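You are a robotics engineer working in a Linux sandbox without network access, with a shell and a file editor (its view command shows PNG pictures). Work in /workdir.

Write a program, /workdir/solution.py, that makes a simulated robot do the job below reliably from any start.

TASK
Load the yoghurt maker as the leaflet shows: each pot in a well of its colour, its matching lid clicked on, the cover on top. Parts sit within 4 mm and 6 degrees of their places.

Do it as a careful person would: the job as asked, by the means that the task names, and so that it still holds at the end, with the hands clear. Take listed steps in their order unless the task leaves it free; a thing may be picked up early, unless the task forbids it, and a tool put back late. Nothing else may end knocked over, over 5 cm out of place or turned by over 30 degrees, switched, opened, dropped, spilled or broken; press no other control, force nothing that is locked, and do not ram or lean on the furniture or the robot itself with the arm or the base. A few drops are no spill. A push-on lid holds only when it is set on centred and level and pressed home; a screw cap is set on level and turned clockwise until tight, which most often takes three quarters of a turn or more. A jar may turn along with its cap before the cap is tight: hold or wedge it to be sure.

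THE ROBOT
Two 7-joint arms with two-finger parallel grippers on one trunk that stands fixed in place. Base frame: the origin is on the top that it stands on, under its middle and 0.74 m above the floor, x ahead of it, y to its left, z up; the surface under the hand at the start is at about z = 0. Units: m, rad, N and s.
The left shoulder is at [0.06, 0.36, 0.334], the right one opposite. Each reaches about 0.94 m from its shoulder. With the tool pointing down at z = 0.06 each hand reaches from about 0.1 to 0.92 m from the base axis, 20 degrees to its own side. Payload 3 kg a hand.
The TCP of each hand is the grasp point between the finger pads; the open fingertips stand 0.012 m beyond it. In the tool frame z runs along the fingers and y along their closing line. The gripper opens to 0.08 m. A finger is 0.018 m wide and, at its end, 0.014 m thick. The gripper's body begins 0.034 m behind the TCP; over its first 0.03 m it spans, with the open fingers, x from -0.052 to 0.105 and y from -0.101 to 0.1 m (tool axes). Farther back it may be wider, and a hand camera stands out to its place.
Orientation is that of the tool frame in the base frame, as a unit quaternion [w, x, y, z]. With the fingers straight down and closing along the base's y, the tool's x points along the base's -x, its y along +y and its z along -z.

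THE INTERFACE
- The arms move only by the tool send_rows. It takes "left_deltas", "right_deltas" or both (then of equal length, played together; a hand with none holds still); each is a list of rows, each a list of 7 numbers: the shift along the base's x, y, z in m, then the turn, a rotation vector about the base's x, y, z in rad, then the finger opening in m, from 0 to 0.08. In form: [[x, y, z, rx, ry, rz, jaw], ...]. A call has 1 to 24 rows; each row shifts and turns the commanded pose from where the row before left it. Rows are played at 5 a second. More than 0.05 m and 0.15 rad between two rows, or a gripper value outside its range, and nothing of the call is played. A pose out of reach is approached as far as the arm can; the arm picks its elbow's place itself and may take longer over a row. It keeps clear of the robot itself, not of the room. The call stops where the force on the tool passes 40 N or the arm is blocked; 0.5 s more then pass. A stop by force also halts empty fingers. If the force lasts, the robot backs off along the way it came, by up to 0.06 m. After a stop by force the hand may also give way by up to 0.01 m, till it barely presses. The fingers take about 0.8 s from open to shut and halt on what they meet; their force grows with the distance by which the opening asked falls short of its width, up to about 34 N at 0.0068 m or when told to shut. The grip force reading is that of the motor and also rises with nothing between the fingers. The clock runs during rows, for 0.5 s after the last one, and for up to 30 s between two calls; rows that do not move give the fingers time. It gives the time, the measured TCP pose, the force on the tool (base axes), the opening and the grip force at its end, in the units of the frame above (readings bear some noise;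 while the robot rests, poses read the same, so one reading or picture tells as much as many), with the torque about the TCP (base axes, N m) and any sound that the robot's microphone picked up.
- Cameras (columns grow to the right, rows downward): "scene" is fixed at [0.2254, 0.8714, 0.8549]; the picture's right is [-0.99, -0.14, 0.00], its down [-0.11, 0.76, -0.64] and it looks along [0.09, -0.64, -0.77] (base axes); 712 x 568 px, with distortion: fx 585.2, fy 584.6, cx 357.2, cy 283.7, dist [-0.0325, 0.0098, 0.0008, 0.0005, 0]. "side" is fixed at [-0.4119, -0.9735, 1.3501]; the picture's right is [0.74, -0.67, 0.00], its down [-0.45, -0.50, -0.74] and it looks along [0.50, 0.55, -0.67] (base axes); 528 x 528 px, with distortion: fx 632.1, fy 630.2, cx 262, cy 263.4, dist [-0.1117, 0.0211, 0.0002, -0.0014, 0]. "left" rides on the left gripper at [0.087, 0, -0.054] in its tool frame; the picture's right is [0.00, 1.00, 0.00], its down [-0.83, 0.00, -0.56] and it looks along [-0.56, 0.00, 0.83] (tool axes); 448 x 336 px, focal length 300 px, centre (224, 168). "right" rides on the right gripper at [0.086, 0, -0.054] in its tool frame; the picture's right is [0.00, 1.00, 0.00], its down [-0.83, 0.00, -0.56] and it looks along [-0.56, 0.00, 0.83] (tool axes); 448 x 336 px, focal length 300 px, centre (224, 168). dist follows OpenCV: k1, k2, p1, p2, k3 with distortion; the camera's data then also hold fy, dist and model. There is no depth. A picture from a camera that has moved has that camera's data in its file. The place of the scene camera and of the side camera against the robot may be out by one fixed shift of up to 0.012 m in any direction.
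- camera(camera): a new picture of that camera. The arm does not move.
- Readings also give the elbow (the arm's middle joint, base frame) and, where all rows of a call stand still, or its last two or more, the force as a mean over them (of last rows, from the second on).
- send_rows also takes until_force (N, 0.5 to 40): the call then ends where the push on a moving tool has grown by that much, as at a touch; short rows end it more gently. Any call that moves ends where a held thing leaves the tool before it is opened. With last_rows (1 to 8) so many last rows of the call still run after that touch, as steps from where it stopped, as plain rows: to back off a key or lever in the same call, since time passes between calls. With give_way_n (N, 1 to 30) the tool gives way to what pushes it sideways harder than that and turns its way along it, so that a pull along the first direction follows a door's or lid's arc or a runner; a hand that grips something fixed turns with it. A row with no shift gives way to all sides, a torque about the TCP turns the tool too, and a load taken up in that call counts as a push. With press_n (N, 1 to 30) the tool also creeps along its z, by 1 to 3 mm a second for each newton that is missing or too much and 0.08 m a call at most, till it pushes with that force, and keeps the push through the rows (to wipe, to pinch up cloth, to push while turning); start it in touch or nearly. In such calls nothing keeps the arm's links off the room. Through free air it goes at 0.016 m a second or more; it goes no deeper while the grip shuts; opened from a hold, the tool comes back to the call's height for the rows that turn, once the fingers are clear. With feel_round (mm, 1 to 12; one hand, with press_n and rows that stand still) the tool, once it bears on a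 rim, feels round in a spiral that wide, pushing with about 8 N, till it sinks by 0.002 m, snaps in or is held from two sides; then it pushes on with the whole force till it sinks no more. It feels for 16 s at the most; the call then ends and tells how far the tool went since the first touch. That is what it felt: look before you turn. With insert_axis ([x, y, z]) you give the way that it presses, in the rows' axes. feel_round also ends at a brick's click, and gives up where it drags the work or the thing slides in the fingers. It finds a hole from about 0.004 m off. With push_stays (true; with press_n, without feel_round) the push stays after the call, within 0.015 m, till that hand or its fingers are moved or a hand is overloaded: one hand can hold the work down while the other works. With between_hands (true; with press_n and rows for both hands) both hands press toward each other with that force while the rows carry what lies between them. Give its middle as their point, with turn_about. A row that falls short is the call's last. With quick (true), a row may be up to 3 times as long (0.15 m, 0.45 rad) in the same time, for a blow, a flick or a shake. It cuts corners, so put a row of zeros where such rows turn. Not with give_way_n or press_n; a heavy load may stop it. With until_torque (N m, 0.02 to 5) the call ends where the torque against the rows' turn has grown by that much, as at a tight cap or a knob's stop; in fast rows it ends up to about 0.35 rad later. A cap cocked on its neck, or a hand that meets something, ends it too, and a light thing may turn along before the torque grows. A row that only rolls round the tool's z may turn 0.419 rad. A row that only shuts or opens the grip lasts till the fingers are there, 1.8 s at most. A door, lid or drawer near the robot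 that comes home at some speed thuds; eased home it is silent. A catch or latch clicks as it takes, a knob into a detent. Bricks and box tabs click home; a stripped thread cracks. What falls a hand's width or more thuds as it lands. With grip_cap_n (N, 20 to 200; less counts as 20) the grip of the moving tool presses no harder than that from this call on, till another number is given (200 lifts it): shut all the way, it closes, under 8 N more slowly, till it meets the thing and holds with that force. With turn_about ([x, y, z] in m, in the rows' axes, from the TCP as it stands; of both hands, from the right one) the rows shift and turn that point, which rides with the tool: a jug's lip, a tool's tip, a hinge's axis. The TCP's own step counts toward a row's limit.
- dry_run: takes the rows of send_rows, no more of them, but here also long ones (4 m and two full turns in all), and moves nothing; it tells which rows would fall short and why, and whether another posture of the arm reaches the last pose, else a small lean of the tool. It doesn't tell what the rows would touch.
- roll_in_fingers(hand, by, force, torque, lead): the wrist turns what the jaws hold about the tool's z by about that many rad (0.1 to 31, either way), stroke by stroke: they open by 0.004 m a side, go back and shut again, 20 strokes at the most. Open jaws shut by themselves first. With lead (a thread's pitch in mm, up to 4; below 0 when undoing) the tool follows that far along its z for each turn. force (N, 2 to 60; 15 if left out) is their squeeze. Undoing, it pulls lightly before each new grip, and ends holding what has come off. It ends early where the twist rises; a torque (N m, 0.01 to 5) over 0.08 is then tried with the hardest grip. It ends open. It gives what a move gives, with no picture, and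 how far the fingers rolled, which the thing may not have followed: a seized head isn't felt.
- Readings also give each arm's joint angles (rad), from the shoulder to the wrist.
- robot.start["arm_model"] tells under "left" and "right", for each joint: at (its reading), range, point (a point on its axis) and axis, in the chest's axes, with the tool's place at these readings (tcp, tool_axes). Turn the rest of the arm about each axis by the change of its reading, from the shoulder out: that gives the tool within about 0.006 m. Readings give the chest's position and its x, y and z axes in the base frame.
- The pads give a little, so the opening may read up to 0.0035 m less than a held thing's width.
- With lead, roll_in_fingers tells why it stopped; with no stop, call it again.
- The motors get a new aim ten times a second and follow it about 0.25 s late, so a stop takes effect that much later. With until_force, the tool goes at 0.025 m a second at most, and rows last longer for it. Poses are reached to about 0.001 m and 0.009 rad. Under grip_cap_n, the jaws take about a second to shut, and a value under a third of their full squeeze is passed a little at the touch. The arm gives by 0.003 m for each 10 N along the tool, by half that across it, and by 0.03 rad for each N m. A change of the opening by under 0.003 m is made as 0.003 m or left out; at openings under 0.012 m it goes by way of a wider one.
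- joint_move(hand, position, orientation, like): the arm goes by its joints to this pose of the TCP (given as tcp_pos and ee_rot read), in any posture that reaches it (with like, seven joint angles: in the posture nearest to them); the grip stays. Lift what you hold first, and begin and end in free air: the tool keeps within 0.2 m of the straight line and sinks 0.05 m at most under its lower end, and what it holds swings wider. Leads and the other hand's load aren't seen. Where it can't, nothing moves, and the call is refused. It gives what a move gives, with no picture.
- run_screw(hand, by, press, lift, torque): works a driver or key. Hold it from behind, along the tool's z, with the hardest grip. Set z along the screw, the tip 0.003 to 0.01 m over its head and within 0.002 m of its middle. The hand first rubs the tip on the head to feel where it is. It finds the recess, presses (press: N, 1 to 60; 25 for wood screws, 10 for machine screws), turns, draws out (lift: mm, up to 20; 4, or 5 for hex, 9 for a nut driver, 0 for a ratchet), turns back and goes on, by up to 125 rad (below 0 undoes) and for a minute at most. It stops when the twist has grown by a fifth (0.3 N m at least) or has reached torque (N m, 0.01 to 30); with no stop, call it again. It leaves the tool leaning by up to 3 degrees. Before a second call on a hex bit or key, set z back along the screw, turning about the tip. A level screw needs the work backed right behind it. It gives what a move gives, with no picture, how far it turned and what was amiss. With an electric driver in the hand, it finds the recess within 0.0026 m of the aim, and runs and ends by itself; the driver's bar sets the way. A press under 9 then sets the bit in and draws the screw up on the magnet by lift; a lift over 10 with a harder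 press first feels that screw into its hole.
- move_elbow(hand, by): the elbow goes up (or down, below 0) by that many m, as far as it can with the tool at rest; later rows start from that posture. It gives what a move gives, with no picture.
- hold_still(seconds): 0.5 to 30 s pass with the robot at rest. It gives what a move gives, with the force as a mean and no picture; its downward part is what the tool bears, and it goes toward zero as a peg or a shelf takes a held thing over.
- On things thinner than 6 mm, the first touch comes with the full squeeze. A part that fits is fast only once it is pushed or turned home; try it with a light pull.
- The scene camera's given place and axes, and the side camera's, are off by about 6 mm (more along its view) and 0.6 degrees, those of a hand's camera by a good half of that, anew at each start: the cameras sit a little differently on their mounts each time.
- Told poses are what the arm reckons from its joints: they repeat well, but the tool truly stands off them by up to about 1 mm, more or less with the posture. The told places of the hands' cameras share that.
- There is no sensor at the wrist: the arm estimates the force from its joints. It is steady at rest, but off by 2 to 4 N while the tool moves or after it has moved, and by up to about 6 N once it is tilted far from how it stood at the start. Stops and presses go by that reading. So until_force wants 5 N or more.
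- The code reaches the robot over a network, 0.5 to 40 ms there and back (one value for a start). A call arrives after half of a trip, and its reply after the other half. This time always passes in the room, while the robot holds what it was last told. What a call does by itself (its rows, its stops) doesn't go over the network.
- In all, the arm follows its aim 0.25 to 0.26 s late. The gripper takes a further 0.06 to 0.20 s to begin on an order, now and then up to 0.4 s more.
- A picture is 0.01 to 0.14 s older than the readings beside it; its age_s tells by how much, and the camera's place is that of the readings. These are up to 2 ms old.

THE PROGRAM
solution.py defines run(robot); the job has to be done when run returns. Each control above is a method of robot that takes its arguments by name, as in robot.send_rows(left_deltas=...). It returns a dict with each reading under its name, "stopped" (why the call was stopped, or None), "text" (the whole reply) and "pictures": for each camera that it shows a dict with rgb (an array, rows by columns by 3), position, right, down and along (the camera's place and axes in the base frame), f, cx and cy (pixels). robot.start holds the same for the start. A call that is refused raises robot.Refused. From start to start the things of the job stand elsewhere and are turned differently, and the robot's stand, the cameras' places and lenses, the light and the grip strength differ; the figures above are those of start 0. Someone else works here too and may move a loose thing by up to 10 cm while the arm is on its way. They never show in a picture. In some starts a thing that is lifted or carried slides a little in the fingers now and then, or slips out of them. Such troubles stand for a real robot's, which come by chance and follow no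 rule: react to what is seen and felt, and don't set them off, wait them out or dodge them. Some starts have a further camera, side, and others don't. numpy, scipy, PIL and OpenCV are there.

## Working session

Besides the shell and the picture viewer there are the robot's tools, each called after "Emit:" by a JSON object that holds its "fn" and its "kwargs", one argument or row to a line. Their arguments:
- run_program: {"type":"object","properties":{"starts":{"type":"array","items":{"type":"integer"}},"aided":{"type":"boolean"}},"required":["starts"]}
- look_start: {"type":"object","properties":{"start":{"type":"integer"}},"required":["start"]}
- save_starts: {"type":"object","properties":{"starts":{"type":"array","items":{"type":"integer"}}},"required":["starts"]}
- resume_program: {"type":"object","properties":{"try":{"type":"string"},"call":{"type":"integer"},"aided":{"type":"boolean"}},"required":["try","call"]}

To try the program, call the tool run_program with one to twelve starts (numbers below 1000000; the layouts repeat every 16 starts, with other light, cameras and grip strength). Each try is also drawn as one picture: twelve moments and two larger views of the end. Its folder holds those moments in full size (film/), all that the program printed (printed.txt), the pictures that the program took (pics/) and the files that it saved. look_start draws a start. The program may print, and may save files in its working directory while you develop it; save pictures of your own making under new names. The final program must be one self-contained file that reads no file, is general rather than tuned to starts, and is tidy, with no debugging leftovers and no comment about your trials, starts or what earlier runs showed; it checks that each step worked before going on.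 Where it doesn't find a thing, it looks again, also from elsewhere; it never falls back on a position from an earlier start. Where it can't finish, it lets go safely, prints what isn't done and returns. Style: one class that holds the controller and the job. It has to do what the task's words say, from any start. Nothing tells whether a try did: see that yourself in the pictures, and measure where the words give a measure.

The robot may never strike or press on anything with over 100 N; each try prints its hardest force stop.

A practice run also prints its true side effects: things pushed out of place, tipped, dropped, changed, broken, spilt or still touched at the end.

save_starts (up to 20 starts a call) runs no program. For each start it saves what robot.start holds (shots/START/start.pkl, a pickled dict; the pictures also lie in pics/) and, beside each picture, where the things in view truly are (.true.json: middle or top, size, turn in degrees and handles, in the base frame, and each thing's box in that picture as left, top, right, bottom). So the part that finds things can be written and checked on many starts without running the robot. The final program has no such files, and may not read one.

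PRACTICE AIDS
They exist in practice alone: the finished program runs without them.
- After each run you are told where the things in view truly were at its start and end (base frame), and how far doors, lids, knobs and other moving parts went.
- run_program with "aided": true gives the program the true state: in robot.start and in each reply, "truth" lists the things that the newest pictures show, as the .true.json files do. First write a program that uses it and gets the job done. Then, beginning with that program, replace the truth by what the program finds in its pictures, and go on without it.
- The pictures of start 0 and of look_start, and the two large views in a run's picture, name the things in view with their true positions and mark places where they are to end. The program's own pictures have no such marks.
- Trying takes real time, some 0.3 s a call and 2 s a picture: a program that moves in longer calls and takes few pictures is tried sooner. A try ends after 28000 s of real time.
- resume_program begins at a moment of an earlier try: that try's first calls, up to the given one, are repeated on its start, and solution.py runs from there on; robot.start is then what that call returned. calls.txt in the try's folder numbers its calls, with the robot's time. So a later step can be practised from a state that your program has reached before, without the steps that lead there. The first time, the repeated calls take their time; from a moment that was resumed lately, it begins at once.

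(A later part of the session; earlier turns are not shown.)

View /tmp/m.png

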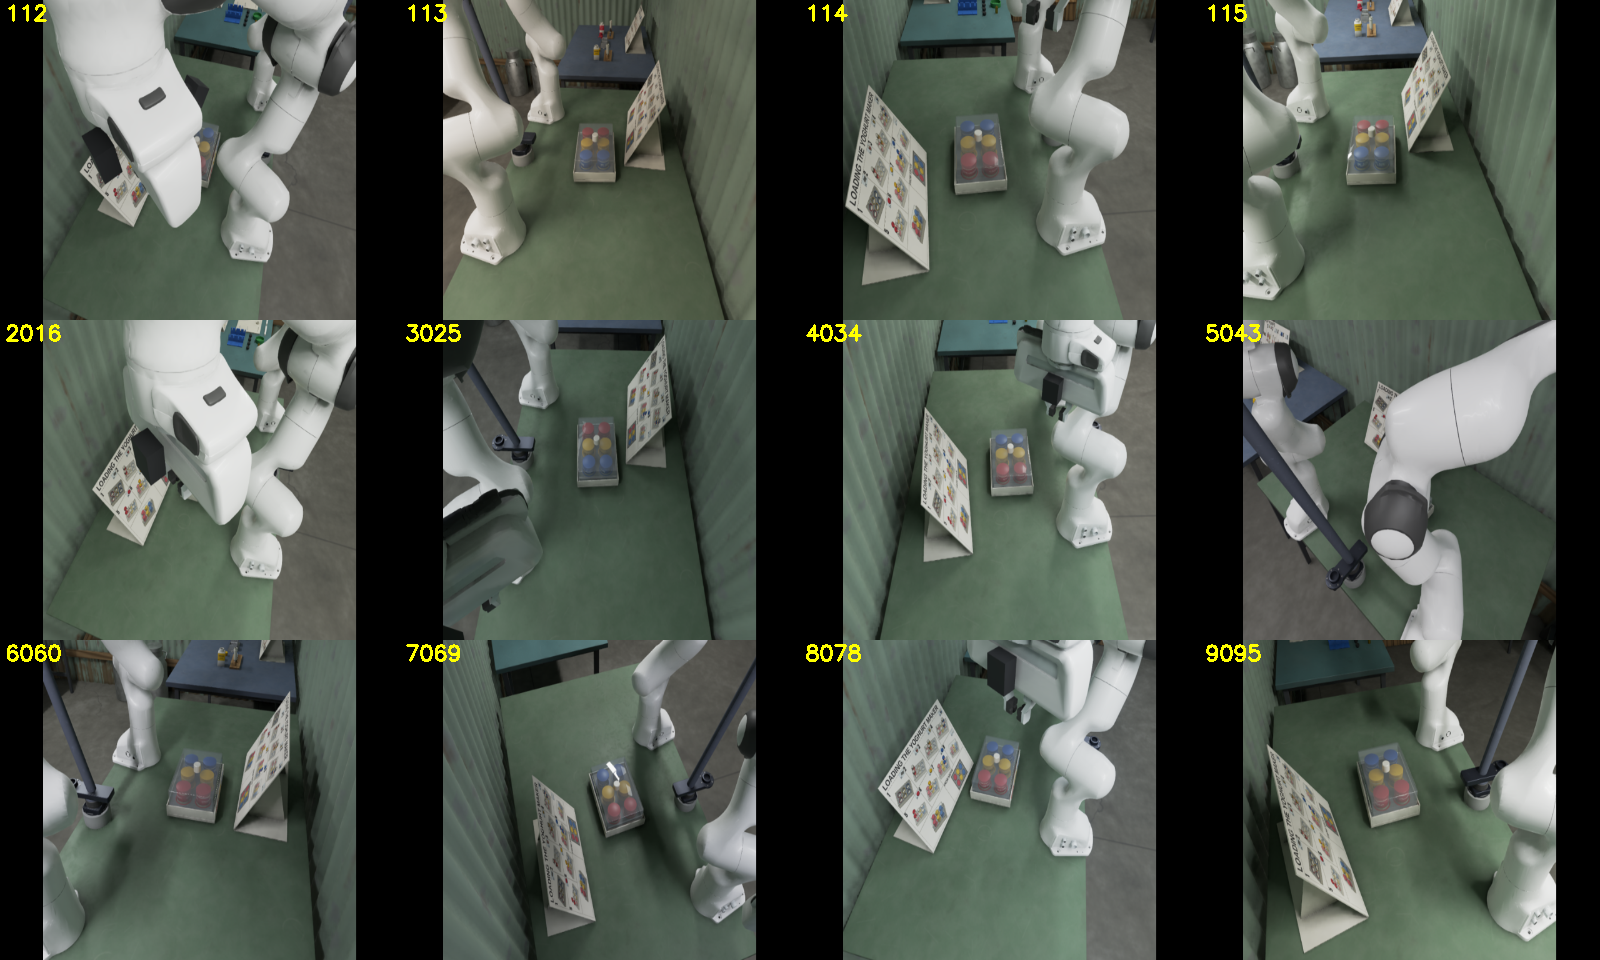

